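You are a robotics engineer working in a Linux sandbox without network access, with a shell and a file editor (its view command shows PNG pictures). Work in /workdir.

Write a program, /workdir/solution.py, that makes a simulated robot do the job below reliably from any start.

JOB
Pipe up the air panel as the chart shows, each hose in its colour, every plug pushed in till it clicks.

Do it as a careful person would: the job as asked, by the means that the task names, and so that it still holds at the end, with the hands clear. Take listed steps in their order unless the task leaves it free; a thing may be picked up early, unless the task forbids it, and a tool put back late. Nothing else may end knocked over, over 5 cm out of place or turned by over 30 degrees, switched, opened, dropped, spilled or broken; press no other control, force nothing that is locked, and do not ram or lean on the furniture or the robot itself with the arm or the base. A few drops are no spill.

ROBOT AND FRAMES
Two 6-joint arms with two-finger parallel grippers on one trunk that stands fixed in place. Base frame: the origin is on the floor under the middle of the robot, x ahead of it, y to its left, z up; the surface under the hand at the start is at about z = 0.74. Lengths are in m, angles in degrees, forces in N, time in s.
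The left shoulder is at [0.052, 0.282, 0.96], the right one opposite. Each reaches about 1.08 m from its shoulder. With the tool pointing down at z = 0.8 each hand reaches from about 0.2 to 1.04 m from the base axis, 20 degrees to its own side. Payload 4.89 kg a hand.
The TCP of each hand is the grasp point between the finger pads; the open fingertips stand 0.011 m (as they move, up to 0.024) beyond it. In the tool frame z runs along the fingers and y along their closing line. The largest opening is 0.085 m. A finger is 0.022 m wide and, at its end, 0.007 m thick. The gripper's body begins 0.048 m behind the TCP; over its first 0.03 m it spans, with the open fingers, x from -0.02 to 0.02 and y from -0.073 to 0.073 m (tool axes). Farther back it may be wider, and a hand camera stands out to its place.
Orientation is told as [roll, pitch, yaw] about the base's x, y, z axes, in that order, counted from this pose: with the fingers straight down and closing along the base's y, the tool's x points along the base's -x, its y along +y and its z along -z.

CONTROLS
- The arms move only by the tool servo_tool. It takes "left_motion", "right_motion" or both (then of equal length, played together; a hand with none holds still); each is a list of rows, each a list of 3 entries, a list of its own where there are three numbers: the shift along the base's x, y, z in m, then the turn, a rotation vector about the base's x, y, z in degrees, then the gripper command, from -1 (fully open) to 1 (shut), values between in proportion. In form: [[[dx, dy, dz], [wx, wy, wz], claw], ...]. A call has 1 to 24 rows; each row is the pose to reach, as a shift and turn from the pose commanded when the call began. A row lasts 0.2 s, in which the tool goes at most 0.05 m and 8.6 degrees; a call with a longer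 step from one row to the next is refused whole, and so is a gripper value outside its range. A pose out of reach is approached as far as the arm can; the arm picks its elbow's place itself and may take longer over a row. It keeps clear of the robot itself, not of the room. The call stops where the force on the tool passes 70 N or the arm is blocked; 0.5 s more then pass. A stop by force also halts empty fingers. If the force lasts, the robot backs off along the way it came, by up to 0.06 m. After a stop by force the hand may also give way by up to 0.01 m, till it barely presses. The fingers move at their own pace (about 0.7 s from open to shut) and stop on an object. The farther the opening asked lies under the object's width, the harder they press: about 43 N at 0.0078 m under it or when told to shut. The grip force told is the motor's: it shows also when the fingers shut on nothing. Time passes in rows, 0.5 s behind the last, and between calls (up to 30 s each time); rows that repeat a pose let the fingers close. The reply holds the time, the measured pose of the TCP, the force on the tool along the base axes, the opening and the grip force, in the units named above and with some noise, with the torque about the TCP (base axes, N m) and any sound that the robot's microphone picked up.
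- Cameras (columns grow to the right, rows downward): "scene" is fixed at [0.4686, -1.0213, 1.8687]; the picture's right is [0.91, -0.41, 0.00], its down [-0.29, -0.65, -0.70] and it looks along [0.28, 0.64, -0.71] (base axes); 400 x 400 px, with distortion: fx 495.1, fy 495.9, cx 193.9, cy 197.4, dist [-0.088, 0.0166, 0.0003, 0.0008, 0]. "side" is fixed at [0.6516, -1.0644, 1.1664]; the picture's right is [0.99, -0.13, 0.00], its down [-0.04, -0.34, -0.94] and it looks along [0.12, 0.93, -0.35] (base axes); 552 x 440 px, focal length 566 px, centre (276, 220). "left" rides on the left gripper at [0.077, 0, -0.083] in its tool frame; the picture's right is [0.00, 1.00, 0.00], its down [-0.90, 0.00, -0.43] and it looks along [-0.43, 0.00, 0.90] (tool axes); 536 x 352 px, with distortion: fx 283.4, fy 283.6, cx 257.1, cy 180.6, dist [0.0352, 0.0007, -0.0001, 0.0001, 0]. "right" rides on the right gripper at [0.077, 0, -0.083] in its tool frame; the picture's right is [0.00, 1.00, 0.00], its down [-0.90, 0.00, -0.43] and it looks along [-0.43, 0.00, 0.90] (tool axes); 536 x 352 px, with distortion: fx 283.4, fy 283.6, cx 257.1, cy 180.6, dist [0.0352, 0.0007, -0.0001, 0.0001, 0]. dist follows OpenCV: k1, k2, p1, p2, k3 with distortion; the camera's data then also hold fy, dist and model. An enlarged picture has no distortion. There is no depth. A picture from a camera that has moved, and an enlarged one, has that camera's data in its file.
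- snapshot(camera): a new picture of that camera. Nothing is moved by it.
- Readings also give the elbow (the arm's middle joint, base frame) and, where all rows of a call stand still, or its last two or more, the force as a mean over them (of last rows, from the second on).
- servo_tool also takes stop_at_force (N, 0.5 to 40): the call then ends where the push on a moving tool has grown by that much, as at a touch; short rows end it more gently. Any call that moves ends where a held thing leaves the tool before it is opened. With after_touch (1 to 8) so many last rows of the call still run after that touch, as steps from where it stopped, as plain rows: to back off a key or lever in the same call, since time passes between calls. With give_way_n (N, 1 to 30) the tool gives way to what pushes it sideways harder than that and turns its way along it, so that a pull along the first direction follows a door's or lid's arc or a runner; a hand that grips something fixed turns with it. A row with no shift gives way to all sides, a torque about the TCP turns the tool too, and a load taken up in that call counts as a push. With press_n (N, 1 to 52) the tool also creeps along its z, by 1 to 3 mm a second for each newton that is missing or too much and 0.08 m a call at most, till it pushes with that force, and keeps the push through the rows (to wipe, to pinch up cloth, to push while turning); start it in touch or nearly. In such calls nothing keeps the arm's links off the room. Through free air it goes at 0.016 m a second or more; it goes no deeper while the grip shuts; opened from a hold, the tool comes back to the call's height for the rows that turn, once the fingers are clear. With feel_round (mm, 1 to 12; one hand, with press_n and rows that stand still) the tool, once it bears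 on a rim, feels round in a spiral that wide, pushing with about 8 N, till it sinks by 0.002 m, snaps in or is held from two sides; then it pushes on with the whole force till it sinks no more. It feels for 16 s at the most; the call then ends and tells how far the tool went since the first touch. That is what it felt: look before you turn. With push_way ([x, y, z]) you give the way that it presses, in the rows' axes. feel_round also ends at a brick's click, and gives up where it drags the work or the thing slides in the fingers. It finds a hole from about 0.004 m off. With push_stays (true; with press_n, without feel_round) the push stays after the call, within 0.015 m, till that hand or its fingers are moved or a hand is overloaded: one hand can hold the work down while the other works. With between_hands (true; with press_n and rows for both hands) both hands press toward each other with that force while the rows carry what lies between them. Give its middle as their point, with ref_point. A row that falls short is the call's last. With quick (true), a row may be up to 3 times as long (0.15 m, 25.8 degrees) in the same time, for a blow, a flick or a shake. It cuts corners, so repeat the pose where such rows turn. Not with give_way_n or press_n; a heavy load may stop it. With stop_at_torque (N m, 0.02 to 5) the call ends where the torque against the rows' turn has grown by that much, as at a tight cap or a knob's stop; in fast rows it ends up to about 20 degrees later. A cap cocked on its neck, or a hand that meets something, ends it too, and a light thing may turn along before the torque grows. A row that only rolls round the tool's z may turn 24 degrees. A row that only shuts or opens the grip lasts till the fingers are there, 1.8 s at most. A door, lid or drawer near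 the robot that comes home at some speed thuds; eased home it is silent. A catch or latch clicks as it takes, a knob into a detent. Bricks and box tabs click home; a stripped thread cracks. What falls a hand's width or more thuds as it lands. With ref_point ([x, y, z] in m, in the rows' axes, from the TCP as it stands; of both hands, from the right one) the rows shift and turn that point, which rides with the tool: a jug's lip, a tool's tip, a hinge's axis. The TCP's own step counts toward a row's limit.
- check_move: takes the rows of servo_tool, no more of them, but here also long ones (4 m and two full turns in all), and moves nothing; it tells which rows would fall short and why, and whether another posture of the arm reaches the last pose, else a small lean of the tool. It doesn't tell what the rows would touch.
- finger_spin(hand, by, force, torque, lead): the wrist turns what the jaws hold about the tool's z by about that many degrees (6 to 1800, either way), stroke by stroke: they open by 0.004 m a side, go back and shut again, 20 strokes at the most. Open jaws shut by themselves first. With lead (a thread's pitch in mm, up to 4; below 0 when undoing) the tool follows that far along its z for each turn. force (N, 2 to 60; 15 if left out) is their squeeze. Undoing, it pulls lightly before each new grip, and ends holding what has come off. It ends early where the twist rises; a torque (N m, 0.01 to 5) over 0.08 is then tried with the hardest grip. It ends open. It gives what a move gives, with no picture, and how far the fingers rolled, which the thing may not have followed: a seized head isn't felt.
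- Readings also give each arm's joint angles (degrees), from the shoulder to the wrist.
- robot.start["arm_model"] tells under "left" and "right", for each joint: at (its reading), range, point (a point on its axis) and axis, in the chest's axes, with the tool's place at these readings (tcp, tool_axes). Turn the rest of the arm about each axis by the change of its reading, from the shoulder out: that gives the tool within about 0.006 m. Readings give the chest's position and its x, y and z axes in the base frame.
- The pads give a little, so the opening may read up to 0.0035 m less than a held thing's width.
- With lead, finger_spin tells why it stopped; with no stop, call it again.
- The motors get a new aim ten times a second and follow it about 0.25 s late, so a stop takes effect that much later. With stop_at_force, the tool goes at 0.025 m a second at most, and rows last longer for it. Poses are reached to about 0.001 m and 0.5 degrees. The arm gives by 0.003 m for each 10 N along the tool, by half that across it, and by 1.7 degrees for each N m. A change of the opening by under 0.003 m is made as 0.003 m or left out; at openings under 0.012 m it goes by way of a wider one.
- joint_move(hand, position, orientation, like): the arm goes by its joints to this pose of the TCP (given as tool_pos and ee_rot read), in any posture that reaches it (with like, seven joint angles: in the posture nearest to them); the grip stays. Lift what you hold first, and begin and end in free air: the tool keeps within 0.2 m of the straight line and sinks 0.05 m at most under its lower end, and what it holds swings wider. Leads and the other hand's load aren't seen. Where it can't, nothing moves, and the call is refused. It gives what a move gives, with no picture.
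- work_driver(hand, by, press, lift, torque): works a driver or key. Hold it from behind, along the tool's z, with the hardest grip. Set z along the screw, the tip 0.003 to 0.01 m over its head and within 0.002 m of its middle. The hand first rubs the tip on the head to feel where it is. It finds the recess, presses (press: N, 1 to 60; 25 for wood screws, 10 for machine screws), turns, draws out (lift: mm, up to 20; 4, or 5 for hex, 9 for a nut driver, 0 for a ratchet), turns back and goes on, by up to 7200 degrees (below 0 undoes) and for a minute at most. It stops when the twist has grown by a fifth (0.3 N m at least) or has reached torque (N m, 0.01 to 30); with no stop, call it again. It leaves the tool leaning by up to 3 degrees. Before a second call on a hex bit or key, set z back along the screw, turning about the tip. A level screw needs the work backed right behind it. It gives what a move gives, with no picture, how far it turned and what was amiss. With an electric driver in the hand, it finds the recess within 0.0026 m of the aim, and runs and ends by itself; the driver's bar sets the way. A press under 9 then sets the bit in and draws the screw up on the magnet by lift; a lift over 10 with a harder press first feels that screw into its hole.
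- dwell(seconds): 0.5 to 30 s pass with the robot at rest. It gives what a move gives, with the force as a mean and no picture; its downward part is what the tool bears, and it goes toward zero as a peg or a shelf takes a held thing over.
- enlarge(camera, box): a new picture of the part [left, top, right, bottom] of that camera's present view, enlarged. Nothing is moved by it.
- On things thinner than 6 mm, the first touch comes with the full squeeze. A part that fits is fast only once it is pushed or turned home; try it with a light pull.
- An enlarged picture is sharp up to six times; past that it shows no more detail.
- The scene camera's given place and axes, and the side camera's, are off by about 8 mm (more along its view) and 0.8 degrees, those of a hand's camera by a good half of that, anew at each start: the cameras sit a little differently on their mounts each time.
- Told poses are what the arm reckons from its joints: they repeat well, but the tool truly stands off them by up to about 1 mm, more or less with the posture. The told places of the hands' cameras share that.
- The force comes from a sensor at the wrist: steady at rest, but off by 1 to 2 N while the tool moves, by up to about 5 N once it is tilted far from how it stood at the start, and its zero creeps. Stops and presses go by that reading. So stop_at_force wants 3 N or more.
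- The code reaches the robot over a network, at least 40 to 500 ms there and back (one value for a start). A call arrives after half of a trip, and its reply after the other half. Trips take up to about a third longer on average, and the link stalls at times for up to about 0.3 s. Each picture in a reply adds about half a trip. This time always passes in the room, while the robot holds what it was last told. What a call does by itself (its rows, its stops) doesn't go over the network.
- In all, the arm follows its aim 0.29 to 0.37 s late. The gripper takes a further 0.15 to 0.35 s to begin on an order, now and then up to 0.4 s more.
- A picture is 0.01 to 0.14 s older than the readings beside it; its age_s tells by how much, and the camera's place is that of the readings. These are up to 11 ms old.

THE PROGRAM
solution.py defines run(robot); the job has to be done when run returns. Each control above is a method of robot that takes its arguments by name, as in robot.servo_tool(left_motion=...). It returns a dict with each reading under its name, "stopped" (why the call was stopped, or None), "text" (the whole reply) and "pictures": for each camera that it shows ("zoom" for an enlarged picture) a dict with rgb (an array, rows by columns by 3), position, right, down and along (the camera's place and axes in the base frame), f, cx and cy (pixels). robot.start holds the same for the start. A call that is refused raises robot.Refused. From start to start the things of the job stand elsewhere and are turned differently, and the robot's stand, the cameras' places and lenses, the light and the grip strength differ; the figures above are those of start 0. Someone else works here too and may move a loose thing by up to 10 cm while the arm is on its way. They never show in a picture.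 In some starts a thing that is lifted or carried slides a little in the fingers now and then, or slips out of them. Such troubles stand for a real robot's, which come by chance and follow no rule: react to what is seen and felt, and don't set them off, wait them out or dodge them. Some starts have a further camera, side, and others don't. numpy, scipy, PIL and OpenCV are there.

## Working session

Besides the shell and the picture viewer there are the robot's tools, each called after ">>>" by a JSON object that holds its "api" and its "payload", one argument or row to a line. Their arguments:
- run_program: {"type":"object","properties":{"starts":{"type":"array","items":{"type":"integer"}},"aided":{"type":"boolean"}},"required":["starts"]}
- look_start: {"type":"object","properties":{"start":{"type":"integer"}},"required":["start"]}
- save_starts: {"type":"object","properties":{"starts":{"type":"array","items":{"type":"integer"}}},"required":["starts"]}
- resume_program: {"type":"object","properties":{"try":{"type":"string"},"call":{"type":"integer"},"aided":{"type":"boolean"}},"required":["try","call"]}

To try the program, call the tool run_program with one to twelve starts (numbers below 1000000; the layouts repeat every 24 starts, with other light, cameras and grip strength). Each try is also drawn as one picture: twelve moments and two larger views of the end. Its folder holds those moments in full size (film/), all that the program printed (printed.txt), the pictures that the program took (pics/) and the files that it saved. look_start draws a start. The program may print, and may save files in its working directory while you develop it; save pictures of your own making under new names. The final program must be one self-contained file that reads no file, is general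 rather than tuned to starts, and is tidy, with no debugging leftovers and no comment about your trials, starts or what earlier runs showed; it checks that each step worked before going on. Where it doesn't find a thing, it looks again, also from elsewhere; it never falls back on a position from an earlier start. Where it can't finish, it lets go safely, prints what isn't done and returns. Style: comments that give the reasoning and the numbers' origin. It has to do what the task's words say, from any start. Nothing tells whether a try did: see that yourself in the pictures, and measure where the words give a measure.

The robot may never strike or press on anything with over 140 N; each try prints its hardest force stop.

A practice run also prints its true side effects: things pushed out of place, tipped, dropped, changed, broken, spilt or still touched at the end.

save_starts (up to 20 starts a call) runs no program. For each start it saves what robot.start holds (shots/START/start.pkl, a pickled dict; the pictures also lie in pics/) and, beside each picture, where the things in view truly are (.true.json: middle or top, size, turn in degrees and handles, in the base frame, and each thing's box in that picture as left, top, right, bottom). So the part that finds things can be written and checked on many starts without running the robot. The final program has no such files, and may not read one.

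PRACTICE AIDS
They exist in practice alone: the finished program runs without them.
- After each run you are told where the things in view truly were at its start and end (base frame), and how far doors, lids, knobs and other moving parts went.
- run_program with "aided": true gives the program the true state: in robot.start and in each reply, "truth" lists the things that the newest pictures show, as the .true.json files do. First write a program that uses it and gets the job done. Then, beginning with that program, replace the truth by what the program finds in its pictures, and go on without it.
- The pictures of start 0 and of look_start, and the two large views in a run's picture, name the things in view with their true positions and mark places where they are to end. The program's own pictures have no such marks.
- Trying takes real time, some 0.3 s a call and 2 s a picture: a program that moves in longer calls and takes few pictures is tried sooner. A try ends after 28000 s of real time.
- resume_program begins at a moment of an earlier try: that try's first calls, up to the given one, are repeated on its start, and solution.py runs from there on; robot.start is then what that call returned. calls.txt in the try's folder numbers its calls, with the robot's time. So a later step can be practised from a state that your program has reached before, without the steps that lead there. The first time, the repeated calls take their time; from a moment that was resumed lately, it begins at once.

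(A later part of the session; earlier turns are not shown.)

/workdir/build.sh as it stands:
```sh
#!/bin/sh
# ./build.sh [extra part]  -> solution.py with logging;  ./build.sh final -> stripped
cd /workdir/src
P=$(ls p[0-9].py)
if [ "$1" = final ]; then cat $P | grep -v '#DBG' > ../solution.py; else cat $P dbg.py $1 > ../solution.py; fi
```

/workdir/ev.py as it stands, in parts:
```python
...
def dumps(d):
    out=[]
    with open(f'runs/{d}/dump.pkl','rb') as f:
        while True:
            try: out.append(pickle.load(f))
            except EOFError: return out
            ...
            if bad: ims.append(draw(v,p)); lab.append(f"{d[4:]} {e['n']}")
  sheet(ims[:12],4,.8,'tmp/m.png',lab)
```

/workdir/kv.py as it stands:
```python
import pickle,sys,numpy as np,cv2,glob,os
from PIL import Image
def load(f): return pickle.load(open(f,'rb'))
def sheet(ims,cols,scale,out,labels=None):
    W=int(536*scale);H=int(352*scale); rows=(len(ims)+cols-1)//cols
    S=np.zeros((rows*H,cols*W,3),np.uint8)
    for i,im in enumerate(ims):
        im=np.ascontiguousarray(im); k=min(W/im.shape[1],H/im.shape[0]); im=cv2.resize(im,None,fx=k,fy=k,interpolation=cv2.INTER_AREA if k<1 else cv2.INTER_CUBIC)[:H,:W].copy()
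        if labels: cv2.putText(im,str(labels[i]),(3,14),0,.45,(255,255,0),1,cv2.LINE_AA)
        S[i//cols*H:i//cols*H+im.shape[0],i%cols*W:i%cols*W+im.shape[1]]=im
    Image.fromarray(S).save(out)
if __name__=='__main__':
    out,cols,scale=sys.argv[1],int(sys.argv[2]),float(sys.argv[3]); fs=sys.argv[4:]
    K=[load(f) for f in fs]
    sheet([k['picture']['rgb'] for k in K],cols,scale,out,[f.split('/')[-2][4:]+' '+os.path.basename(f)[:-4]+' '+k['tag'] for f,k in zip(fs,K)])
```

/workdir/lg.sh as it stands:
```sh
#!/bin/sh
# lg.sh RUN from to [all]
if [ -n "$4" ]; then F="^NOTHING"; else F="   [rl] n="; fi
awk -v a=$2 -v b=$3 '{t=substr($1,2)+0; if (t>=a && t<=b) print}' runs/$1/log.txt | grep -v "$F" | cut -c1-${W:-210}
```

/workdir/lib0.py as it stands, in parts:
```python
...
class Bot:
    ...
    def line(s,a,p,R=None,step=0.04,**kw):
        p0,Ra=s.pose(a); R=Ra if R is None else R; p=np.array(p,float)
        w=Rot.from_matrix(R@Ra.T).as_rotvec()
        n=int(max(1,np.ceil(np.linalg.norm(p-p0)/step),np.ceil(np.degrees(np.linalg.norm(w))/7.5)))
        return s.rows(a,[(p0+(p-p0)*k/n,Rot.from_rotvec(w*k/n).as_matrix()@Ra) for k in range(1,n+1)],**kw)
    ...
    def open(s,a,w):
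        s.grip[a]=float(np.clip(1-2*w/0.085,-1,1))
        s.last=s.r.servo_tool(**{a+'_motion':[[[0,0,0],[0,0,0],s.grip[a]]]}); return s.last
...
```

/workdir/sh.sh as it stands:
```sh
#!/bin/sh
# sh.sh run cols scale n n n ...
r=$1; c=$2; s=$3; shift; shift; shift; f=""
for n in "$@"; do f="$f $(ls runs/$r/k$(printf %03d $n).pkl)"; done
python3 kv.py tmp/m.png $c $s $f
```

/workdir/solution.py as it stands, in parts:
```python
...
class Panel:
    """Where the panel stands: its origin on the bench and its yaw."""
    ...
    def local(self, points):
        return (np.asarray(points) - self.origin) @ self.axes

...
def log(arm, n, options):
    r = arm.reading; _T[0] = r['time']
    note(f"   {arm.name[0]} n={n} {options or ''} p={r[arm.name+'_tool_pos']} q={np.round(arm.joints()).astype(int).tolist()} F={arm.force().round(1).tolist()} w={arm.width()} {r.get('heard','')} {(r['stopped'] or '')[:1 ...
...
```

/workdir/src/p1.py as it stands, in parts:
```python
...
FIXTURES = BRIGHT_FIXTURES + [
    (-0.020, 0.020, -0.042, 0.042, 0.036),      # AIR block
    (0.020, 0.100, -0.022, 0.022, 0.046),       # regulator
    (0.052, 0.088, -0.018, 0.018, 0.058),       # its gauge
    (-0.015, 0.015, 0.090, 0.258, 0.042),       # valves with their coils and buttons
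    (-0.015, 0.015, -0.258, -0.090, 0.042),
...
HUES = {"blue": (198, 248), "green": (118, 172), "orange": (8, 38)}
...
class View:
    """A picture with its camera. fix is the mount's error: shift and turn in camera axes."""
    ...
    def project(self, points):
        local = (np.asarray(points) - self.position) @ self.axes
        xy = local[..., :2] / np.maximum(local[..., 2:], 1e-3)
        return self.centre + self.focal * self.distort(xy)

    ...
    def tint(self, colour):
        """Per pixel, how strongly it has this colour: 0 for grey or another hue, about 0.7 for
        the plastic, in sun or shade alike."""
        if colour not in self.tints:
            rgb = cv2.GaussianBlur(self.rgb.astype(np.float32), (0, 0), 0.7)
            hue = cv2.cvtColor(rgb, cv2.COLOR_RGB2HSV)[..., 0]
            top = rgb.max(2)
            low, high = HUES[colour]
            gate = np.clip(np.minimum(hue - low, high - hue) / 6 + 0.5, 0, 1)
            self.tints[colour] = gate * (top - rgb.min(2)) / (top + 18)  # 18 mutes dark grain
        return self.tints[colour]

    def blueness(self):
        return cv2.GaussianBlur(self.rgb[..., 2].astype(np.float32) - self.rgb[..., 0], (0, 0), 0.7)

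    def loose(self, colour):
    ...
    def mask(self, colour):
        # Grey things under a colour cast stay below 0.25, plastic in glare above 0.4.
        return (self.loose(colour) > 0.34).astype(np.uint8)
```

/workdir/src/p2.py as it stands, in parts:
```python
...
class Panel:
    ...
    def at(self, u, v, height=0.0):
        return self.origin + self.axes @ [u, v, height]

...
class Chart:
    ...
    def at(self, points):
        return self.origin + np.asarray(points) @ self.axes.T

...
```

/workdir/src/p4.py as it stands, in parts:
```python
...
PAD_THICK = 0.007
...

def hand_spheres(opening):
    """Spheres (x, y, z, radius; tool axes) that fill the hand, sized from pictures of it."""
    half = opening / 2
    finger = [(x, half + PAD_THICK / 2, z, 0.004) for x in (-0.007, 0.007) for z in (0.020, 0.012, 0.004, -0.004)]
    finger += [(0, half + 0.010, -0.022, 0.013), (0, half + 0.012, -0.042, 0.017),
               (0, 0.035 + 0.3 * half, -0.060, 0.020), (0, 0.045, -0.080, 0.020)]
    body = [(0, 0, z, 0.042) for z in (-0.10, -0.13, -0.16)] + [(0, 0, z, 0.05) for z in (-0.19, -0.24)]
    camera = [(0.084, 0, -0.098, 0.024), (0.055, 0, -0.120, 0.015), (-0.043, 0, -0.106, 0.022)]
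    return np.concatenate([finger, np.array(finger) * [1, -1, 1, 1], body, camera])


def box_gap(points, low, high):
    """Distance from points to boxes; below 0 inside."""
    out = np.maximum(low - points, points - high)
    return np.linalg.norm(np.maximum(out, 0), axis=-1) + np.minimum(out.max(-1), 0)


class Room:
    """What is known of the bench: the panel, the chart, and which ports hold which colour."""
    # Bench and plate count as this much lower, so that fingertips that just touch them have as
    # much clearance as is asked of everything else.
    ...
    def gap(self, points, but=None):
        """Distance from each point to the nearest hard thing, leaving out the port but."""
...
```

```bash
cd /workdir; python - <<'E'
s=open('src/p1.py').read()
old=s[s.index("            top = rgb.max(2)\n"):s.index("        return self.tints[colour]\n")]
new='''            top = rgb.max(2)
            # Near the top of the camera's range a colour pales, to about half, and its hue
            # drifts by some 15 degrees.
            glare = np.clip((top - 200) / 45, 0, 1)
            low, high = HUES[colour]
            gate = np.clip((np.minimum(hue - low, high - hue) + 11 * glare) / 6 + 0.5, 0, 1)
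            purity = (top - rgb.min(2)) / (top + 18)    # 18 mutes dark grain
            self.tints[colour] = gate * np.minimum(purity * (1 + 0.7 * glare), 0.8)
'''
s=s.replace(old,new)
open('src/p1.py','w').write(s)
E
./build.sh; cat > t16.py <<'E'
from ev import *
import cv2,glob
def old(v,colour):
    rgb = cv2.GaussianBlur(v.rgb.astype(np.float32), (0, 0), 0.7)
    hue = cv2.cvtColor(rgb, cv2.COLOR_RGB2HSV)[..., 0]; top=rgb.max(2); low, high = HUES[colour]
    return np.clip(np.minimum(hue - low, high - hue) / 6 + 0.5, 0, 1)*(top - rgb.min(2)) / (top + 18)>.34
res=[]
for f in sorted(glob.glob('runs/01[012]*/k*.pkl')):
    k=load(f)
    if k['tag'] in('hang','setback'): continue
    v=View(k['picture'],k['fix'])
    for c in HUES:
        d=(v.mask(c)>0)&~old(v,c)
        d=cv2.morphologyEx(d.astype(np.uint8),cv2.MORPH_OPEN,np.ones((3,3)))
        res.append((int(d.sum()),f,c))
res.sort(reverse=True)
seen=set();ims=[]
for n,f,c in res:
    key=(f.split('/')[1],c,load(f)['tag'].split()[0])
    if key in seen: continue
    seen.add(key); k=load(f); v=View(k['picture'],k['fix']); d=(v.mask(c)>0)&~old(v,c)
    im=v.rgb.copy(); im[d]=(255,0,255); im=cv2.resize(im,(356,234)); cv2.putText(im,f"{f[5:-4]} {c} {n}",(2,12),0,.4,(255,255,0)); ims.append(im)
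    if len(ims)==16: break
cv2.imwrite('tmp/m.png',np.concatenate([np.concatenate(ims[i:i+4],1) for i in range(0,16,4)])[...,::-1])
E
python t16.py
```

```text
(no output)
```

View /workdir/tmp/m.png

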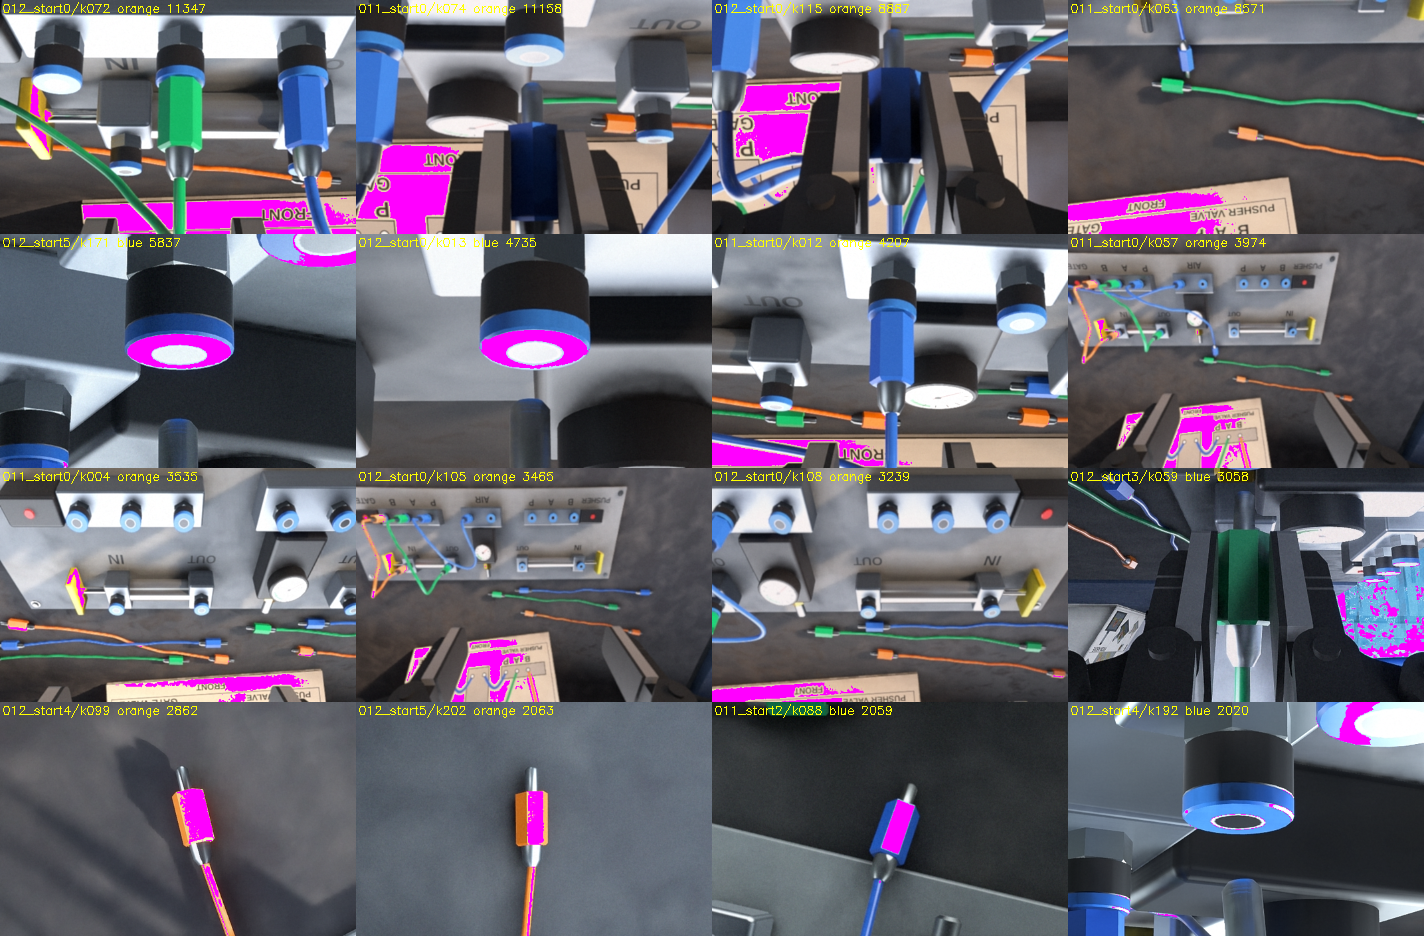

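```bash
cd /workdir; for s in 0 2 3 4; do echo "== $s"; W=200 ./lg.sh 012_start$s 0 1300 all | grep -B9 "SETBACK the plug does not\|SETBACK the fingers\|left the tool; the c.*\|has slid" | grep -v "pic.*close\|option\|scan"; done | cut -c1-190 | head -120
```

```text
== 0
[92.4]    r n=3  p=[0.7618, -0.2427, 0.846] q=[7, 50, 60, 92, 100, -29] F=[-0.3, 0.1, -0.6] w=0.0705  
[92.4] pinpoint [ 0.7311 -0.326   0.7538] -99 1.2 miss 0.18 behind 0.53 fill 0.87
[92.4] grasp [ 0.0663 -0.2271  0.0142] -99 1 moved [-0.      0.0004  0.0017] 4.9 -45 0 0.038 False
[96.3]    r n=10  p=[0.7311, -0.3265, 0.8018] q=[-4, 38, 92, 130, 89, -40] F=[0.4, -0.1, 0.6] w=0.0373  
[97.4]    r n=1  p=[0.7316, -0.3267, 0.7876] q=[-4, 39, 92, 131, 89, -40] F=[0.1, 0.2, 0.6] w=0.0373  
[98.9]    r n=1 {'stop_at_force': 5} p=[0.7316, -0.3267, 0.7717] q=[-4, 41, 92, 133, 89, -40] F=[-0.1, -0.1, 0.4] w=0.0373  
[98.9] down [ 0.0005 -0.0003 -0.0001]
[100.4]    r n=1  p=[0.734, -0.3296, 0.7722] q=[-4, 41, 92, 133, 89, -40] F=[3.0, -5.0, 0.3] w=0.0265  
[100.4] SETBACK the fingers shut to 26 mm, which is no plug
== 2
[198.1]    r n=1  p=[0.7146, -0.3999, 0.7808] q=[4, 49, 82, 112, 132, -62] F=[-0.6, -2.0, -1.5] w=0.0247  
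[199.7]    r n=1 {'stop_at_force': 5} p=[0.7148, -0.3997, 0.7644] q=[4, 51, 82, 113, 132, -62] F=[-0.7, -2.3, -1.1] w=0.0247  
[199.7] down [-0.0006 -0.0002 -0.0001]
[201.4]    r n=1  p=[0.7148, -0.3997, 0.7645] q=[4, 51, 82, 113, 132, -63] F=[-0.5, -2.2, -1.2] w=0.0148  
[202.6]    r n=1  p=[0.7147, -0.4, 0.7848] q=[4, 49, 82, 111, 132, -63] F=[-0.6, -1.6, -2.6] w=0.0148  
[202.6]    pic k034 held
[202.6] measure 0.55 [-0.3179 -0.8162 -0.2773] [-0.5332 -0.7717 -0.5522] w 0.0148 behind 0.35
[202.6] hold slant 44 covered 12 past 0.2
[202.6] approach (-1, 'OUT') [0.0195 0.0195 0.0195 0.0195 0.0048]
[208.7]    r n=21  p=[0.707, -0.3893, 0.8559] q=[2, 39, 84, 109, 120, -68] F=[-0.5, -0.7, -1.8] w=0.0  stopped in row 5 (right hand): the held thing left the tool; the commanded pose is now 
[208.7] SETBACK the right arm was stopped: stopped in row 5 (right hand): the held thing left the tool; the commanded pose is now the measured one
--
[527.9]    l n=3  p=[0.7718, 0.1423, 0.8465] q=[17, 51, 61, 104, 108, -67] F=[0.8, 1.0, -0.5] w=0.0703  
[527.9] pinpoint [0.7171 0.2091 0.7552] 95 -0.0 miss 0.19 behind 0.67 fill 0.88
[527.9] grasp [0.0511 0.2592 0.0144] 95 0 moved [-0.0002 -0.0013  0.0019] 0.3 0 -40 0.025 True
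[530.9]    l n=3  p=[0.718, 0.1976, 0.8047] q=[19, 51, 71, 102, 126, -59] F=[1.5, 1.1, -0.5] w=0.0247  
[532.1]    l n=1  p=[0.7179, 0.1972, 0.7906] q=[19, 52, 71, 104, 126, -59] F=[1.6, 1.3, -0.2] w=0.0247  
[533.7]    l n=1 {'stop_at_force': 5} p=[0.7177, 0.1975, 0.7822] q=[19, 53, 71, 105, 126, -59] F=[1.4, 1.3, -0.5] w=0.0247  stopped in row 1 (left hand): the force on the tool changed by as 
[533.7] down [-0.0005  0.0003  0.0075]
[533.7] SETBACK the fingers came down on something
== 3
[234.5]    r n=1  p=[0.6956, -0.251, 0.8408] q=[4, 36, 121, 202, 94, 3] F=[-0.1, 1.1, 0.0] w=0.0147  
[234.5]    pic k043 port (-1, 'A')
[234.5] measure 0.66 [ 0.7324 -0.6792 -5.5577] [ 1.1901 14.3745  0.7348] w 0.0147 behind 0.33
[234.5] hold slant 60 covered 21 past -1.2
[234.5]    pic k044 port (-1, 'A')
[234.5] ring [ 1.3817  0.0381 -0.936 ] 0.69
[240.5]    r n=4  p=[0.6991, -0.2499, 0.8346] q=[5, 46, 121, 227, 95, 2] F=[-0.3, 0.7, -0.3] w=0.0147  
[240.5]    pic k045 port (-1, 'A')
[240.5] measure 0.0 [0. 0. 0.] [0. 0. 0.] w 0.0147 behind 0.23
[240.5] SETBACK the plug does not show between the fingers
== 4
[176.6]    r n=15  p=[0.7253, -0.4254, 0.9856] q=[-12, 27, 79, 102, 91, -3] F=[0.0, -0.3, 0.6] w=0.0252  
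[180.5]    r n=15  p=[0.7134, -0.387, 0.8034] q=[-2, 39, 91, 126, 110, -79] F=[0.0, 0.1, 1.0] w=0.0252  
[181.5]    r n=1  p=[0.7138, -0.3872, 0.7892] q=[-2, 40, 91, 128, 110, -79] F=[-0.7, 0.5, 1.0] w=0.0252  
[183.0]    r n=1 {'stop_at_force': 5} p=[0.7139, -0.3868, 0.7739] q=[-2, 42, 92, 129, 110, -79] F=[-0.7, 0.0, 2.4] w=0.0252  
[183.0] down [-0.0002 -0.0001  0.0004]
[184.9]    r n=1  p=[0.7141, -0.3868, 0.7743] q=[-2, 42, 91, 129, 110, -79] F=[-1.2, 0.6, 4.0] w=0.0151  
[186.0]    r n=1  p=[0.7141, -0.387, 0.7935] q=[-2, 40, 91, 127, 110, -79] F=[-0.1, 0.0, 0.4] w=0.0133  
[186.0]    pic k029 held
[186.0] measure 0.0 [0. 0. 0.] [0. 0. 0.] w 0.0133 behind -0.04
[186.0] SETBACK the plug does not show between the fingers
[186.0]    pic k030 setback
[187.5]    r n=12  p=[0.714, -0.387, 0.8007] q=[-2, 39, 91, 126, 110, -79] F=[-0.1, 0.3, 0.1] w=0.0  stopped in row 1 (right hand): the held thing left the tool; the commanded pose is now th
[187.5] SETBACK in recovery the right arm was stopped: stopped in row 1 (right hand): the held thing left the tool; the commanded pose is now the measured one
--
[206.0]    r n=3  p=[0.7653, -0.4636, 0.846] q=[-21, 39, 84, 116, 71, 73] F=[0.2, -0.4, -0.1] w=0.0706  
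[206.0] pinpoint [ 0.7215 -0.3868  0.7534] -97 -0.5 miss 0.14 behind 0.55 fill 0.88
[206.0] grasp [ 0.0555 -0.2365  0.0143] -97 -1 moved [-0.0002  0.0007  0.0018] 3.6 0 0 0.02 False
[212.0]    r n=22  p=[0.7217, -0.3863, 0.8012] q=[-9, 37, 94, 131, 90, -92] F=[0.4, -0.5, 0.2] w=0.0202  
[213.1]    r n=1  p=[0.721, -0.3864, 0.7875] q=[-9, 38, 95, 133, 90, -92] F=[-3.5, -0.1, 2.7] w=0.0194  
[214.3]    r n=1 {'stop_at_force': 5} p=[0.7209, -0.3861, 0.7851] q=[-8, 38, 95, 133, 90, -92] F=[-3.2, 0.9, 0.1] w=0.0194  stopped in row 1 (right hand): the force on the tool changed by as
[214.3] down [-0.0006  0.0005  0.0137]
[214.3] SETBACK the fingers came down on something
--
[726.8]    l n=1  p=[0.8849, -0.1422, 0.7819] q=[17, 80, 26, 128, 50, 121] F=[0.7, -1.4, 0.1] w=0.0288  
[728.3]    l n=1 {'stop_at_force': 5} p=[0.885, -0.142, 0.7663] q=[17, 82, 26, 129, 50, 121] F=[1.2, -1.7, 0.3] w=0.0288  
[728.3] down [0.0004 0.     0.0006]
[729.8]    l n=1  p=[0.885, -0.142, 0.7665] q=[17, 82, 26, 129, 50, 121] F=[0.9, -1.6, 0.8] w=0.0151  
[730.9]    l n=1  p=[0.8845, -0.1419, 0.785] q=[17, 80, 26, 128, 50, 121] F=[0.6, -1.2, -0.2] w=0.0151  
[730.9]    pic k175 held
[730.9] measure 0.76 [ 0.125  -1.1525 -0.3807] [-0.7926 -0.0681  2.977 ] w 0.0151 behind 0.16
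[730.9] hold slant 45 covered 11 past -0.5
[730.9] approach (1, 'AIR') [0.0159 0.0175 0.0064 0.0202 0.0202]
[735.6]    l n=13  p=[0.8429, -0.1201, 0.9844] q=[20, 64, 21, 99, 65, 121] F=[0.1, -1.0, 0.1] w=0.0 thud stopped in row 8 (left hand): the held thing left the tool; the commanded pose is now
[735.6] SETBACK the left arm was stopped: stopped in row 8 (left hand): the held thing left the tool; the commanded pose is now the measured one
--
[903.5]    l n=1  p=[0.7283, 0.1934, 0.7823] q=[20, 58, 60, 90, 127, -49] F=[0.7, 1.3, 1.1] w=0.0252  
[905.0]    l n=1 {'stop_at_force': 5} p=[0.7282, 0.1935, 0.766] q=[20, 60, 60, 92, 127, -49] F=[0.3, 1.5, 1.1] w=0.0252  
[905.0] down [0.0002 0.0003 0.0003]
[906.5]    l n=1  p=[0.7283, 0.1935, 0.7662] q=[20, 59, 60, 92, 127, -49] F=[0.5, 1.5, 1.1] w=0.0151  
[907.5]    l n=1  p=[0.728, 0.1938, 0.7859] q=[20, 58, 60, 90, 127, -49] F=[0.2, 1.4, 0.8] w=0.0151  
[907.5]    pic k205 held
[907.5] measure 0.79 [ 0.3044  0.3467 -0.4471] [ 2.395  -2.7516 -1.7223] w 0.0151 behind 0.34
[907.5] hold slant 42 covered 12 past -1.0
[907.5] approach (1, 'OUT') [0.0188 0.0206 0.0206 0.0206 0.0065]
[911.1]    l n=20  p=[0.7208, 0.1798, 0.8654] q=[17, 47, 65, 94, 115, -55] F=[0.3, 1.4, 0.8] w=0.0  stopped in row 5 (left hand): the held thing left the tool; the commanded pose is now the 
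[911.1] SETBACK the left arm was stopped: stopped in row 5 (left hand): the held thing left the tool; the commanded pose is now the measured one
--
[985.9]    l n=12  p=[0.8608, 0.2535, 1.1109] q=[2, 53, 17, 70, 90, -147] F=[0.1, -0.6, 0.3] w=0.014  
[990.4]    l n=18  p=[0.7225, 0.3543, 1.1363] q=[-6, 22, 64, 86, 90, -54] F=[0.7, 0.1, 0.4] w=0.0137  
[995.0]    l n=18  p=[0.602, 0.3824, 1.0654] q=[-16, -5, 136, 184, 77, -10] F=[1.0, -1.2, 0.0] w=0.0137  
[995.0]    pic k220 hang
[1000.2]    l n=20  p=[0.6421, 0.0427, 0.8514] q=[30, 43, 111, 205, 114, 19] F=[1.1, -0.8, -0.5] w=0.0137  
[1001.3]    l n=1  p=[0.6422, 0.0466, 0.8433] q=[30, 44, 112, 206, 114, 18] F=[0.9, -1.5, 0.1] w=0.0137  
[1001.3]    pic k221 port (1, 'B')
[1001.3] measure 0.83 [-0.0142 -1.6787  3.5051] [12.4815 -3.7241 -5.9998] w 0.0137 behind 0.35
[1001.3] hold slant 55 covered 1 past -3.7
[1001.3] SETBACK the plug has slid so that it can't be pushed home
```

```bash
cd /workdir; ./sh.sh 012_start3 3 0.8 43 45 46; cp tmp/m.png tmp/a.png; ./sh.sh 012_start4 3 0.8 29 221 220; python -c "
from PIL import Image
a=Image.open('tmp/a.png');b=Image.open('tmp/m.png');c=Image.new('RGB',(max(a.width,b.width),a.height+b.height));c.paste(a,(0,0));c.paste(b,(0,a.height));c.save('tmp/m.png')"; W=200 ./lg.sh 012_start3 215 330 all | grep -v "option\|scan" | head -70
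```

```text
[216.1]    r n=1 {'stop_at_force': 5} p=[0.9744, -0.5518, 0.7648] q=[-6, 84, 18, 107, 135, -98] F=[-0.6, 1.4, -0.9] w=0.0249  
[216.1] down [-0.0003  0.0002  0.0001]
[217.4]    r n=1  p=[0.9744, -0.5517, 0.7651] q=[-6, 84, 18, 107, 135, -98] F=[-0.6, 1.5, -0.8] w=0.0147  
[218.3]    r n=1  p=[0.9742, -0.5518, 0.7834] q=[-6, 82, 18, 106, 135, -98] F=[-0.6, 1.4, -0.8] w=0.0147  
[218.3]    pic k041 held
[218.3] measure 0.9 [ 0.348   0.4859 -0.9173] [-1.835   0.4762  0.8092] w 0.0147 behind 0.33
[218.3] hold slant 45 covered 13 past -1.0
[218.3] approach (-1, 'A') [0.0138 0.0117 0.0055 0.0122 0.0142]
[223.2]    r n=12  p=[0.8751, -0.5377, 1.1093] q=[-18, 56, 12, 68, 90, -108] F=[0.5, -1.2, -0.1] w=0.0147  
[228.7]    r n=24  p=[0.6545, -0.5911, 1.0633] q=[-39, 4, 119, 161, 64, -30] F=[-0.6, 0.9, -0.2] w=0.0147  
[228.7]    pic k042 hang
[233.6]    r n=20  p=[0.696, -0.2504, 0.8495] q=[4, 35, 121, 201, 94, 3] F=[0.0, 0.8, 0.1] w=0.0147  
[234.5]    r n=1  p=[0.6956, -0.251, 0.8408] q=[4, 36, 121, 202, 94, 3] F=[-0.1, 1.1, 0.0] w=0.0147  
[234.5]    pic k043 port (-1, 'A')
[234.5] measure 0.66 [ 0.7324 -0.6792 -5.5577] [ 1.1901 14.3745  0.7348] w 0.0147 behind 0.33
[234.5] hold slant 60 covered 21 past -1.2
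[234.5]    pic k044 port (-1, 'A')
[234.5] ring [ 1.3817  0.0381 -0.936 ] 0.69
[240.5]    r n=4  p=[0.6991, -0.2499, 0.8346] q=[5, 46, 121, 227, 95, 2] F=[-0.3, 0.7, -0.3] w=0.0147  
[240.5]    pic k045 port (-1, 'A')
[240.5] measure 0.0 [0. 0. 0.] [0. 0. 0.] w 0.0147 behind 0.23
[240.5] SETBACK the plug does not show between the fingers
[240.5]    pic k046 setback
[244.5]    r n=14  p=[0.6985, -0.2497, 1.1096] q=[3, 22, 69, 90, 90, 3] F=[0.0, -0.1, -0.5] w=0.0147  
[248.4]    r n=16  p=[0.8331, -0.676, 1.0934] q=[-28, 50, 25, 75, 90, 19] F=[0.4, 0.4, -0.4] w=0.0147  
[252.3]    r n=16  p=[0.7202, -0.5087, 0.7916] q=[-24, 49, 71, 92, 77, 23] F=[0.7, -3.0, 1.0] w=0.0147  
[254.2]    r n=1 {'stop_at_force': 4} p=[0.7202, -0.509, 0.7704] q=[-24, 50, 72, 94, 77, 23] F=[0.0, -1.9, 1.7] w=0.0147  stopped in row 1 (right hand): the force on the tool changed by as much as was
[255.5]    r n=1  p=[0.7202, -0.509, 0.7704] q=[-24, 50, 72, 94, 77, 23] F=[0.3, -2.4, 1.2] w=0.0264  
[256.6]    r n=2  p=[0.7204, -0.5093, 0.8109] q=[-24, 48, 70, 90, 77, 23] F=[-0.4, -2.2, 0.9] w=0.0264  
[259.5]    r n=11  p=[0.7853, -0.5598, 1.0451] q=[-20, 41, 46, 78, 94, -20] F=[-0.3, -0.6, 0.4] w=0.0851  
[259.5]    pic k047 survey green
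[262.0]    r n=5  p=[0.7947, -0.5747, 0.8396] q=[-21, 56, 49, 85, 94, -11] F=[0.3, -1.9, 0.1] w=0.07  
[262.0]    pic k048 close green
[263.6]    r n=3  p=[0.8093, -0.4749, 0.8401] q=[-14, 56, 49, 85, 92, -5] F=[0.1, -1.3, -0.1] w=0.0704  
[263.6]    pic k049 close green
[263.6] pinpoint [ 0.7278 -0.5144  0.7468] 170 -2.3 miss 0.21 behind 0.69 fill 0.84
[263.6] grasp [ 0.0143 -0.4136  0.0065] 170 0 moved [-0.0008  0.0003 -0.    ] 0.0 0 -45 0.025 True
[266.2]    r n=4  p=[0.7411, -0.5167, 0.7951] q=[-17, 68, 34, 57, 96, -5] F=[0.5, -2.6, 0.9] w=0.0249  
[267.1]    r n=1  p=[0.7413, -0.5167, 0.7817] q=[-17, 69, 35, 59, 96, -5] F=[-0.4, -2.8, 0.7] w=0.0249  
[268.6]    r n=1 {'stop_at_force': 5} p=[0.7412, -0.5164, 0.7653] q=[-17, 70, 35, 60, 96, -5] F=[0.3, -2.7, 0.3] w=0.0249  
[268.6] down [0.0004 0.0002 0.0006]
[269.9]    r n=1  p=[0.7412, -0.5164, 0.7651] q=[-17, 70, 35, 60, 96, -5] F=[0.3, -2.5, 0.3] w=0.0143  
[270.8]    r n=1  p=[0.7407, -0.5164, 0.7842] q=[-17, 68, 35, 58, 96, -5] F=[-0.6, -2.4, -0.3] w=0.0143  
[270.8]    pic k050 held
[270.8] measure 0.83 [-0.7367 -1.0717 -2.4785] [16.2926  1.5312  1.3441] w 0.0143 behind 0.35
[270.8] hold slant 46 covered 16 past 0.1
[270.8] approach (-1, 'A') [0.0127 0.0129 0.0033 0.0129 0.0135]
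[275.8]    r n=12  p=[0.7407, -0.5164, 1.1091] q=[-19, 26, 63, 89, 90, -10] F=[1.1, 0.2, -0.6] w=0.0143  
[278.9]    r n=12  p=[0.6567, -0.5895, 1.0623] q=[-39, 4, 120, 163, 63, -29] F=[0.0, 1.2, -0.6] w=0.0143  
[278.9]    pic k051 hang
[283.8]    r n=20  p=[0.6973, -0.2497, 0.8479] q=[5, 36, 120, 202, 94, 4] F=[0.1, 0.6, -0.5] w=0.0143  
[284.7]    r n=1  p=[0.6976, -0.2496, 0.8403] q=[5, 37, 120, 204, 94, 4] F=[-0.2, 1.1, 0.0] w=0.0143  
[284.7]    pic k052 port (-1, 'A')
[284.7] measure 0.79 [ 0.8076 -0.6188  0.6715] [14.0098  1.4879  0.9102] w 0.0143 behind 0.27
[284.7] hold slant 48 covered 14 past -0.5
[284.7]    pic k053 port (-1, 'A')
[284.7] ring [ 1.6092 -0.1531 -0.851 ] 0.69
[288.0]    r n=1  p=[0.697, -0.2511, 0.8371] q=[5, 38, 121, 207, 94, 3] F=[-0.5, 0.9, -0.1] w=0.0143  
[289.3]    r n=1 {'stop_at_force': 7} p=[0.6971, -0.2506, 0.8257] q=[5, 40, 121, 209, 94, 3] F=[-0.9, 1.0, 5.4] w=0.0143  
[289.3] probe 0.003911947813677874 [ 0.0751 -0.1388 -3.9119] [-0.9  1.   5.4]
[290.5]    r n=1 {'stop_at_force': 22} p=[0.6969, -0.2501, 0.8172] q=[5, 42, 121, 211, 94, 3] F=[-1.6, 1.3, 16.7] w=0.0143 snap 
[290.5] push 22 -0.012665989150216724 snap 0.0143 35.9
[292.3]    r n=1  p=[0.6968, -0.2502, 0.8172] q=[5, 42, 121, 212, 94, 3] F=[-0.4, 1.5, 0.1] w=0.0255  
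[293.6]    r n=3  p=[0.6526, -0.2508, 0.8691] q=[5, 31, 128, 206, 94, 4] F=[-0.5, 1.5, -0.2] w=0.0255  
[293.6]    pic k054 seated
[296.7]    r n=10  p=[0.7917, -0.3973, 1.0248] q=[-8, 40, 51, 81, 91, -8] F=[0.0, -0.7, -0.2] w=0.0851  
[296.7]    pic k055 end green
[300.6]    r n=13  p=[0.7628, -0.4472, 0.84] q=[-6, 42, 80, 118, 110, -79] F=[-0.7, 0.5, 0.2] w=0.0704  
[300.6]    pic k056 close green
[302.0]    r n=3  p=[0.6673, -0.4182, 0.8403] q=[-5, 31, 99, 126, 110, -77] F=[0.1, 0.6, -0.1] w=0.0704  
```

View /workdir/tmp/m.png

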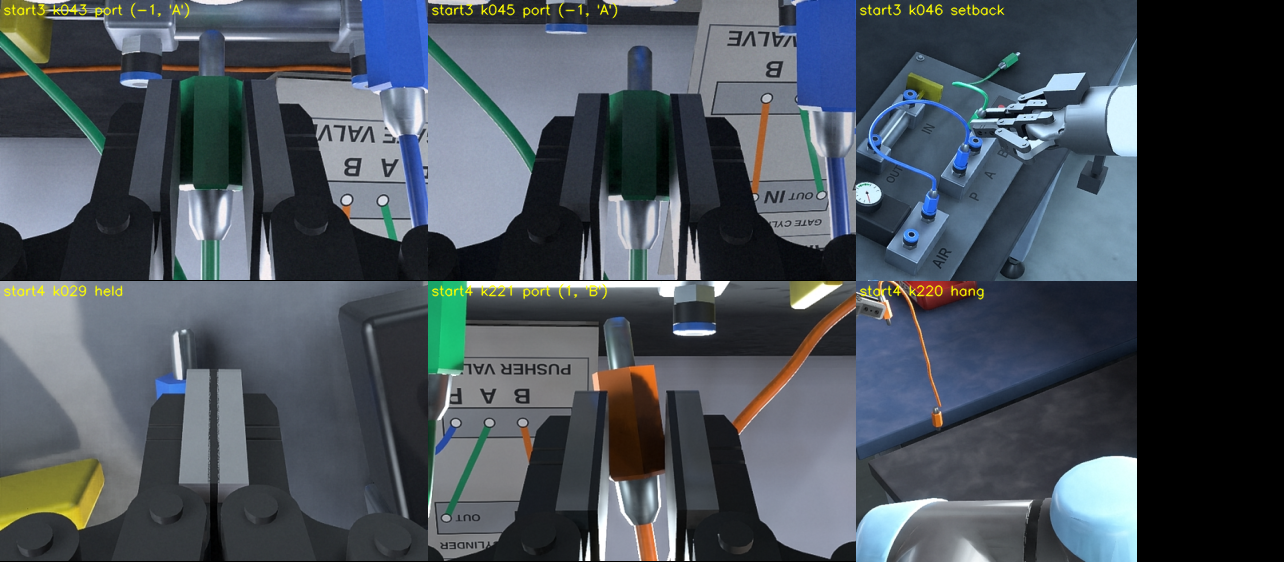

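```bash
cd /workdir; cat ev.py t13.py; cat > t15.py <<'E'
from ev import *
import cv2
out=[]
for d,n in [('012_start3',43),('012_start3',45)]:
    k=load(f'runs/{d}/k{n:03d}.pkl'); v=View(k['picture'],k['fix'])
    m=v.mask('green'); 
    y,x=(170,265)
    print(d,n)
    b=cv2.GaussianBlur(v.rgb.astype(np.float32),(0,0),2)
    for dx in range(-36,37,9):
        p=b[y,x+dx]; h=cv2.cvtColor(p[None,None],cv2.COLOR_RGB2HSV)[0,0]
        print('  ',p.astype(int),round(float(h[0])),round(float(h[1]),2),round(float(v.tint('green')[y,x+dx]),2),end=';')
    print()
E
python t15.py; python ev.py 012_start3 012_start0 012_start5| cut -c1-200 | head -90
```

```text
import sys,glob,pickle,numpy as np
from solution import *
from kv import *
def dumps(d):
    out=[]
    with open(f'runs/{d}/dump.pkl','rb') as f:
        while True:
            try: out.append(pickle.load(f))
            except EOFError: return out
def true_plug(k,colour,c):
    T=[t for t in k['truth'] or [] if t['name']==colour+' plug']
    return min(T,key=lambda t:dist(t['centre'],c)) if T else None
def draw(v,p,k=1,held=True,im=None):
    im=cv2.resize(v.rgb,None,fx=k,fy=k,interpolation=cv2.INTER_CUBIC) if im is None else im
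    for a,b in v.project(p.at(p.edges(v.position,held))): cv2.line(im,tuple((((a+.5)*k-.5)*16).astype(int)),tuple((((b+.5)*k-.5)*16).astype(int)),(255,0,255),1,cv2.LINE_AA,4)
    return im
if __name__=='__main__':
  ims=[];lab=[]
  for d in sys.argv[1:]:
    for e in dumps(d):
        if e['kind']=='measure':
            k=load(f"runs/{d}/k{e['n']:03d}.pkl"); p=Plug(*e['plug']); c=p.centre+.006*p.axis; t=true_plug(k,p.colour,c)
            if t is None or dist(t['centre'],c)>.02: continue
            v=View(k['picture'],k['fix']); er=(c-t['centre'])@p.axes*1000; tl=angle_between(p.axis,-UP); tt=t['tilt']
            tl=min(tl,180-tl)
            bad=np.linalg.norm(er)>2.2 or abs(tl-tt)>4
            print(d[4:],e['n'],k['tag'][:4],round(e['share'],2),er.round(1),round(tl),tt,k['width'],'BAD' if bad else '')
            if bad: ims.append(draw(v,p)); lab.append(f"{d[4:]} {e['n']}")
  sheet(ims[:12],4,.8,'tmp/m.png',lab)
from ev import *
import solution,time
solution.note=lambda *a:None
def between(plug,width):
    axis=unit(plug.axis*[1,0,1]); c=np.array([0,1.,0])
    return Plug(plug.colour,plug.centre*[1,0,1],np.stack([axis,c,np.cross(axis,c)],1)@turn([1,0,0],30*(width<.0141)))
ims=[];lab=[];E=[]
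for d in sys.argv[1:]:
    for e in dumps(d):
        if e['kind']=='measure':
            k=load(f"runs/{d}/k{e['n']:03d}.pkl"); p=Plug(*e['plug']); c=p.centre+.006*p.axis; t=true_plug(k,p.colour,c)
            if t is None or dist(t['centre'],c)>.008: continue
            v=View(k['picture'],k['fix']); pr=between(p.carried(k['pose'],HOME),k['width']).carried(HOME,k['pose'])
            t0=time.time(); p,share=fit_held(v,pr); c=p.centre+.006*p.axis
            er=(c-t['centre'])@pr.axes*1000; tl=angle_between(p.axis,-UP); tt=t['tilt']; tl=min(tl,180-tl)
            full=v.shows(p.at([[-.023,0,0],[.025,0,0]])).all()
            bad=abs(tl-tt)>2.6
            print(d[4:],e['n'],k['tag'][:4],round(share,2),er.round(1),round(tl),tt,k['width'],'' if full else 'cut','BAD' if bad else '',round(time.time()-t0,1))
            if full: E.append(tl-tt)
            if bad: ims.append(draw(v,p)); lab.append(f"{d[4:]} {e['n']}")
print(np.mean(E),np.std(E))
sheet(ims[:12],4,.8,'tmp/m.png',lab)
012_start3 43
   [ 3 14  9] 150 0.74 0.35;   [ 1 15  9] 151 0.88 0.42;   [28 59 51] 164 0.53 0.41;   [28 59 50] 163 0.51 0.39;   [28 56 48] 162 0.5 0.37;   [28 52 45] 164 0.46 0.33;   [23 46 40] 164 0.49 0.36;   [ 1 16 10] 156 0.9 0.43;   [ 6 21 15] 158 0.72 0.43;
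012_start3 45
   [ 4 20 15] 162 0.77 0.42;   [ 3 21 16] 162 0.85 0.48;   [25 43 43] 179 0.43 0.0;   [22 42 41] 177 0.46 0.0;   [23 41 40] 177 0.45 0.0;   [21 40 38] 174 0.48 0.15;   [17 38 34] 170 0.53 0.2;   [ 3 12  9] 159 0.73 0.25;   [ 6 17 14] 162 0.61 0.35;
start3 10 held 0.76 [ 1.4 -0.   0.6] 89 90 0.0147 
start3 12 port 0.93 [ 0.7 -0.6 -1.2] 0 0 0.0147 
start3 19 held 0.66 [ 1.7  0.2 -0.3] 90 90 0.0147 
start3 24 held 0.66 [0.9 0.  2.3] 88 90 0.0147 BAD
start3 29 held 0.66 [ 1.  -0.   1.8] 88 90 0.0147 
start3 34 held 0.69 [0.8 0.2 0.2] 89 90 0.0147 
start3 35 port 0.79 [ 0.8 -0.6 -1. ] 2 1 0.0147 
start3 41 held 0.9 [1.7 0.4 0.8] 90 90 0.0147 
start3 43 port 0.66 [ 3.5 -0.9 -7.5] 15 0 0.0147 BAD
start3 45 port 0.0 [ 3.3 -0.  -6.9] 0 14 0.0147 BAD
start3 50 held 0.83 [-0.2 -1.4 -0.3] 89 91 0.0143 
start3 52 port 0.79 [ 1.  -0.5 -0.9] 2 1 0.0143 
start3 58 held 0.83 [1.4 0.3 0.5] 90 90 0.0147 
start3 59 port 0.86 [ 1.   0.6 -1. ] 0 0 0.0147 
start3 92 held 0.69 [-0.3 -0.1 -1.7] 89 90 0.0147 
start3 94 port 0.83 [-0.4  0.3 -1.6] 1 1 0.0147 
start3 100 held 0.86 [ 0.3  0.1 -0.9] 89 90 0.0147 
start3 101 port 0.86 [-0.2  0.7 -0.7] 1 0 0.0147 
start3 107 held 0.76 [-0.  -0.4 -1.4] 89 90 0.0152 
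start3 109 port 0.9 [-0.9  0.8 -1.5] 3 3 0.0152 
start3 115 held 0.66 [ 0.1  0.  -0.2] 89 89 0.0147 
start3 116 port 0.83 [-0.3  0.  -1.8] 1 1 0.0147 
start3 123 held 0.79 [-0.6  0.2 -1.4] 90 90 0.0156 
start3 125 port 0.72 [-0.7  0.8 -1.8] 4 4 0.0152 
start3 131 held 0.69 [-0.  -0.2 -1.4] 90 90 0.0147 
start3 132 port 0.93 [ 0.2 -0.6 -1.3] 1 0 0.0147 
start0 10 held 0.66 [-1.   1.   0.3] 90 90 0.0151 
start0 12 port 0.96 [ 0.3  0.3 -0.6] 3 3 0.0132 
start0 26 held 0.65 [ 0.6  0.9 -0.4] 90 90 0.0132 
start0 32 held 0.74 [-0.2  1.4 -0.8] 88 88 0.0127 
start0 38 held 0.7 [-0.7  1.9  2.1] 89 90 0.0132 BAD
start0 44 held 0.59 [-0.9  2.2  1. ] 88 88 0.0143 BAD
start0 50 held 0.59 [-1.2  1.8  2.5] 88 90 0.0151 BAD
start0 56 held 0.59 [-0.8  1.4  1. ] 89 90 0.0149 
start0 61 held 0.72 [-1.   1.8  1.4] 90 90 0.0151 BAD
start0 62 port 0.86 [0.2 1.3 0.1] 4 3 0.0151 
start0 68 held 0.69 [-1.   1.7  1.4] 90 90 0.0151 BAD
start0 70 port 0.86 [ 0.3  1.4 -0.9] 3 3 0.0149 
start0 76 held 0.69 [-1.1  1.9  1.1] 89 90 0.0149 BAD
start0 77 port 0.86 [ 0.1  0.8 -1. ] 2 1 0.0149 
start0 113 held 0.76 [ 0.8 -0.4 -0.5] 89 90 0.0149 
start0 115 port 0.97 [ 0.2  1.2 -1.1] 2 1 0.0149 
start0 121 held 0.93 [ 0.4  0.9 -0.4] 89 90 0.0151 
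start0 122 port 0.83 [ 0.7 -0.1 -2.3] 1 2 0.0151 BAD
start0 128 held 0.79 [ 1.  -0.   0.2] 88 90 0.0149 
start0 130 port 0.9 [ 0.2  1.8 -0.3] 2 2 0.0151 
start0 136 held 0.83 [1.2 0.2 0.1] 88 88 0.0149 
start0 137 port 0.83 [ 0.8 -0.4 -1.7] 1 0 0.0149 
start0 143 held 0.72 [ 0.2  0.3 -0. ] 89 90 0.0151 
start0 145 port 0.93 [ 0.4  1.2 -1.2] 2 3 0.0151 
start0 151 held 0.83 [ 0.7 -0.2 -0.5] 90 90 0.0149 
start0 152 port 0.97 [ 0.5  0.1 -2.3] 1 2 0.0149 BAD
start5 11 held 0.69 [ 1.1 -0.5  0.1] 89 90 0.0151 
start5 13 port 0.76 [ 0.9  0.8 -0.1] 2 2 0.0151 
start5 20 held 0.83 [-0.3  0.7  0.2] 90 90 0.0149 
start5 25 held 0.76 [ 1.2  0.3 -0.4] 90 90 0.0149 
start5 30 held 0.76 [ 0.8 -0.2 -0.3] 90 90 0.0149 
start5 35 held 0.72 [ 0.7  0.3 -0.3] 90 91 0.0149 
start5 40 held 0.72 [ 1.   0.  -1.3] 90 90 0.0149 
start5 45 held 0.76 [ 0.2 -0.2  0.4] 90 90 0.0149 
start5 50 held 0.72 [ 0.4  0.3 -0.2] 90 90 0.0149 
start5 55 held 0.79 [-0.2 -0.4 -0. ] 90 90 0.0149 
start5 60 held 0.72 [ 0.6  0.2 -0.1] 90 90 0.0149 
start5 64 held 0.62 [ 0.4 -1.1  0.8] 89 90 0.0149 
start5 66 port 0.9 [ 1.1  0.8 -1.5] 1 1 0.0149 
start5 72 held 0.69 [-0.6  0.1 -0.3] 86 87 0.0149 
start5 73 port 0.72 [ 1.2 -0.3 -1.1] 1 2 0.0149 
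start5 161 held 0.79 [ 0.3  0.4 -1.3] 89 90 0.0149 
start5 163 port 0.97 [-0.2 -0.  -1.7] 1 2 0.0149 
start5 169 held 0.86 [ 0.5  0.3 -1.7] 90 90 0.0149 
start5 170 port 0.93 [ 0.3  0.9 -1.3] 2 1 0.0149 
start5 176 held 0.83 [ 1.   0.7 -0.5] 90 90 0.0149 
start5 178 port 0.97 [ 0.5  0.3 -1.4] 1 1 0.0149 
start5 184 held 0.86 [ 0.2  1.3 -1.2] 87 87 0.0149 
start5 185 port 0.93 [ 0.   1.  -1.6] 2 0 0.0149 
start5 196 held 0.72 [-0.7 -0.5 -1. ] 89 90 0.0151 
start5 198 port 0.97 [-0.4  0.7 -0.9] 1 2 0.0151 
start5 209 held 0.83 [ 0.5  0.9 -1.2] 90 90 0.0149 
start5 210 port 0.93 [ 0.1  1.5 -2.1] 1 1 0.0149 BAD
```

```bash
cd /workdir; python - <<'E'
s=open('src/p4.py').read()
old=s[s.index("def hand_spheres"):s.index("def box_gap")]
new='''def hand_spheres(opening):
    """Spheres (x, y, z, radius; tool axes) that fill the hand, sized from pictures of it."""
    def link(start, end, count, half_width):
        return [(x, y, z, 0.007) for y, z in np.linspace(start, end, count)
                for x in (0.007 - half_width, half_width - 0.007)]

    half = opening / 2
    # Each finger hangs on two links, which swing back by 13 mm as it opens from 25 mm to the full.
    back = 0.013 * np.clip((opening - 0.025) / 0.06, 0, 1)
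    joint, knuckle = (half + 0.026, -0.027 - back), (0.060, -0.070 - 1.3 * back)
    finger = [(x, half + PAD_THICK / 2, z - back, 0.004) for x in (-0.007, 0.007) for z in (0.020, 0.012, 0.004, -0.004)]
    finger += link((half + 0.007, -0.008 - back), (half + 0.016, -0.017 - back), 2, 0.0135)
    finger += link(joint, knuckle, 5, 0.0135) + link((half + 0.008, -0.021 - back), (0.013, -0.065), 4, 0.0195)
    finger += [(0, 0.040, -0.085, 0.020)]
    body = [(0, 0, z, 0.042) for z in (-0.10, -0.13, -0.16)] + [(0, 0, z, 0.05) for z in (-0.19, -0.24)]
    camera = [(0.084, 0, -0.098, 0.024), (0.055, 0, -0.120, 0.015), (-0.043, 0, -0.106, 0.022)]
    return np.concatenate([finger, np.array(finger) * [1, -1, 1, 1], body, camera])


'''
s=s.replace(old,new)
open('src/p4.py','w').write(s)
E
./build.sh; cat > t17.py <<'E'
from ev import *
import solution
for d in sorted(glob.glob('runs/012*')):
    d=d[5:]; D=dumps(d); L=open(f'runs/{d}/log.txt').read().split('\n')
    for i,l in enumerate(L):
        if 'came down' in l:
            n=int(L[i+1].split()[2][1:]); k=load(f'runs/{d}/k{n:03d}.pkl')
            cal=[e for e in D if e['kind']=='cal' and e['arm']==k['arm']][0]
            room=Room(); room.panel=Panel(cal['origin'],cal['yaw'])
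            S=hand_spheres(k['width']); C=k['pose'][0]+S[:,:3]@k['pose'][1].T; g=room.gap(C)-S[:,3]; j=g.argmin()
            print(d,n,round(g[j]*1000,1),S[j],room.panel.local(C[j]))
E
python t17.py
```

```text
012_start1 80 -1.0 [-0.0065  0.0384 -0.027   0.007 ] [0.0938 0.2093 0.0539]
012_start1 91 0.6 [-0.0065  0.0384 -0.027   0.007 ] [0.0972 0.2115 0.0614]
012_start1 97 0.8 [-0.0065  0.0384 -0.027   0.007 ] [0.0964 0.2131 0.0616]
012_start2 87 0.5 [-0.0065  0.0383 -0.027   0.007 ] [0.0916 0.2286 0.058 ]
012_start4 36 6.2 [-0.007  -0.0132  0.012   0.004 ] [ 0.0688 -0.2306  0.0339]
```

```bash
cd /workdir; cat > t18.py <<'E'
from ev import *
import cv2
d='012_start4'; D=dumps(d); cal=[e for e in D if e['kind']=='cal'][0]; P=Panel(cal['origin'],cal['yaw'])
ims=[]
for n in (34,35,97,36):
    k=load(f'runs/{d}/k{n:03d}.pkl'); v=View(k['picture'],k['fix'] if n!=36 else None); im=cv2.resize(v.rgb,None,fx=1.3,fy=1.3)
    if n!=36:
      for b in FIXTURES:
        C=np.array([P.at(*c) for c in itertools.product(b[:2],b[2:4],(0.006,b[4]))]); px=v.project(C)*1.3
        for i in range(8):
            for j in (1,2,4):
                if not i&j: cv2.line(im,tuple(px[i].astype(int)),tuple(px[i+j].astype(int)),(255,0,255),1)
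    ims.append(im)
sheet(ims,2,1,'tmp/m.png',['']*4)
k=load(f'runs/{d}/k036.pkl'); print(P.local(k['pose'][0]),k['pose'][1])
E
python t18.py
```

```text
[ 0.0549 -0.2358  0.046 ] [[-0.1201 -0.9928 -0.0028]
 [-0.9927  0.1202 -0.0085]
 [ 0.0087  0.0017 -1.    ]]
```

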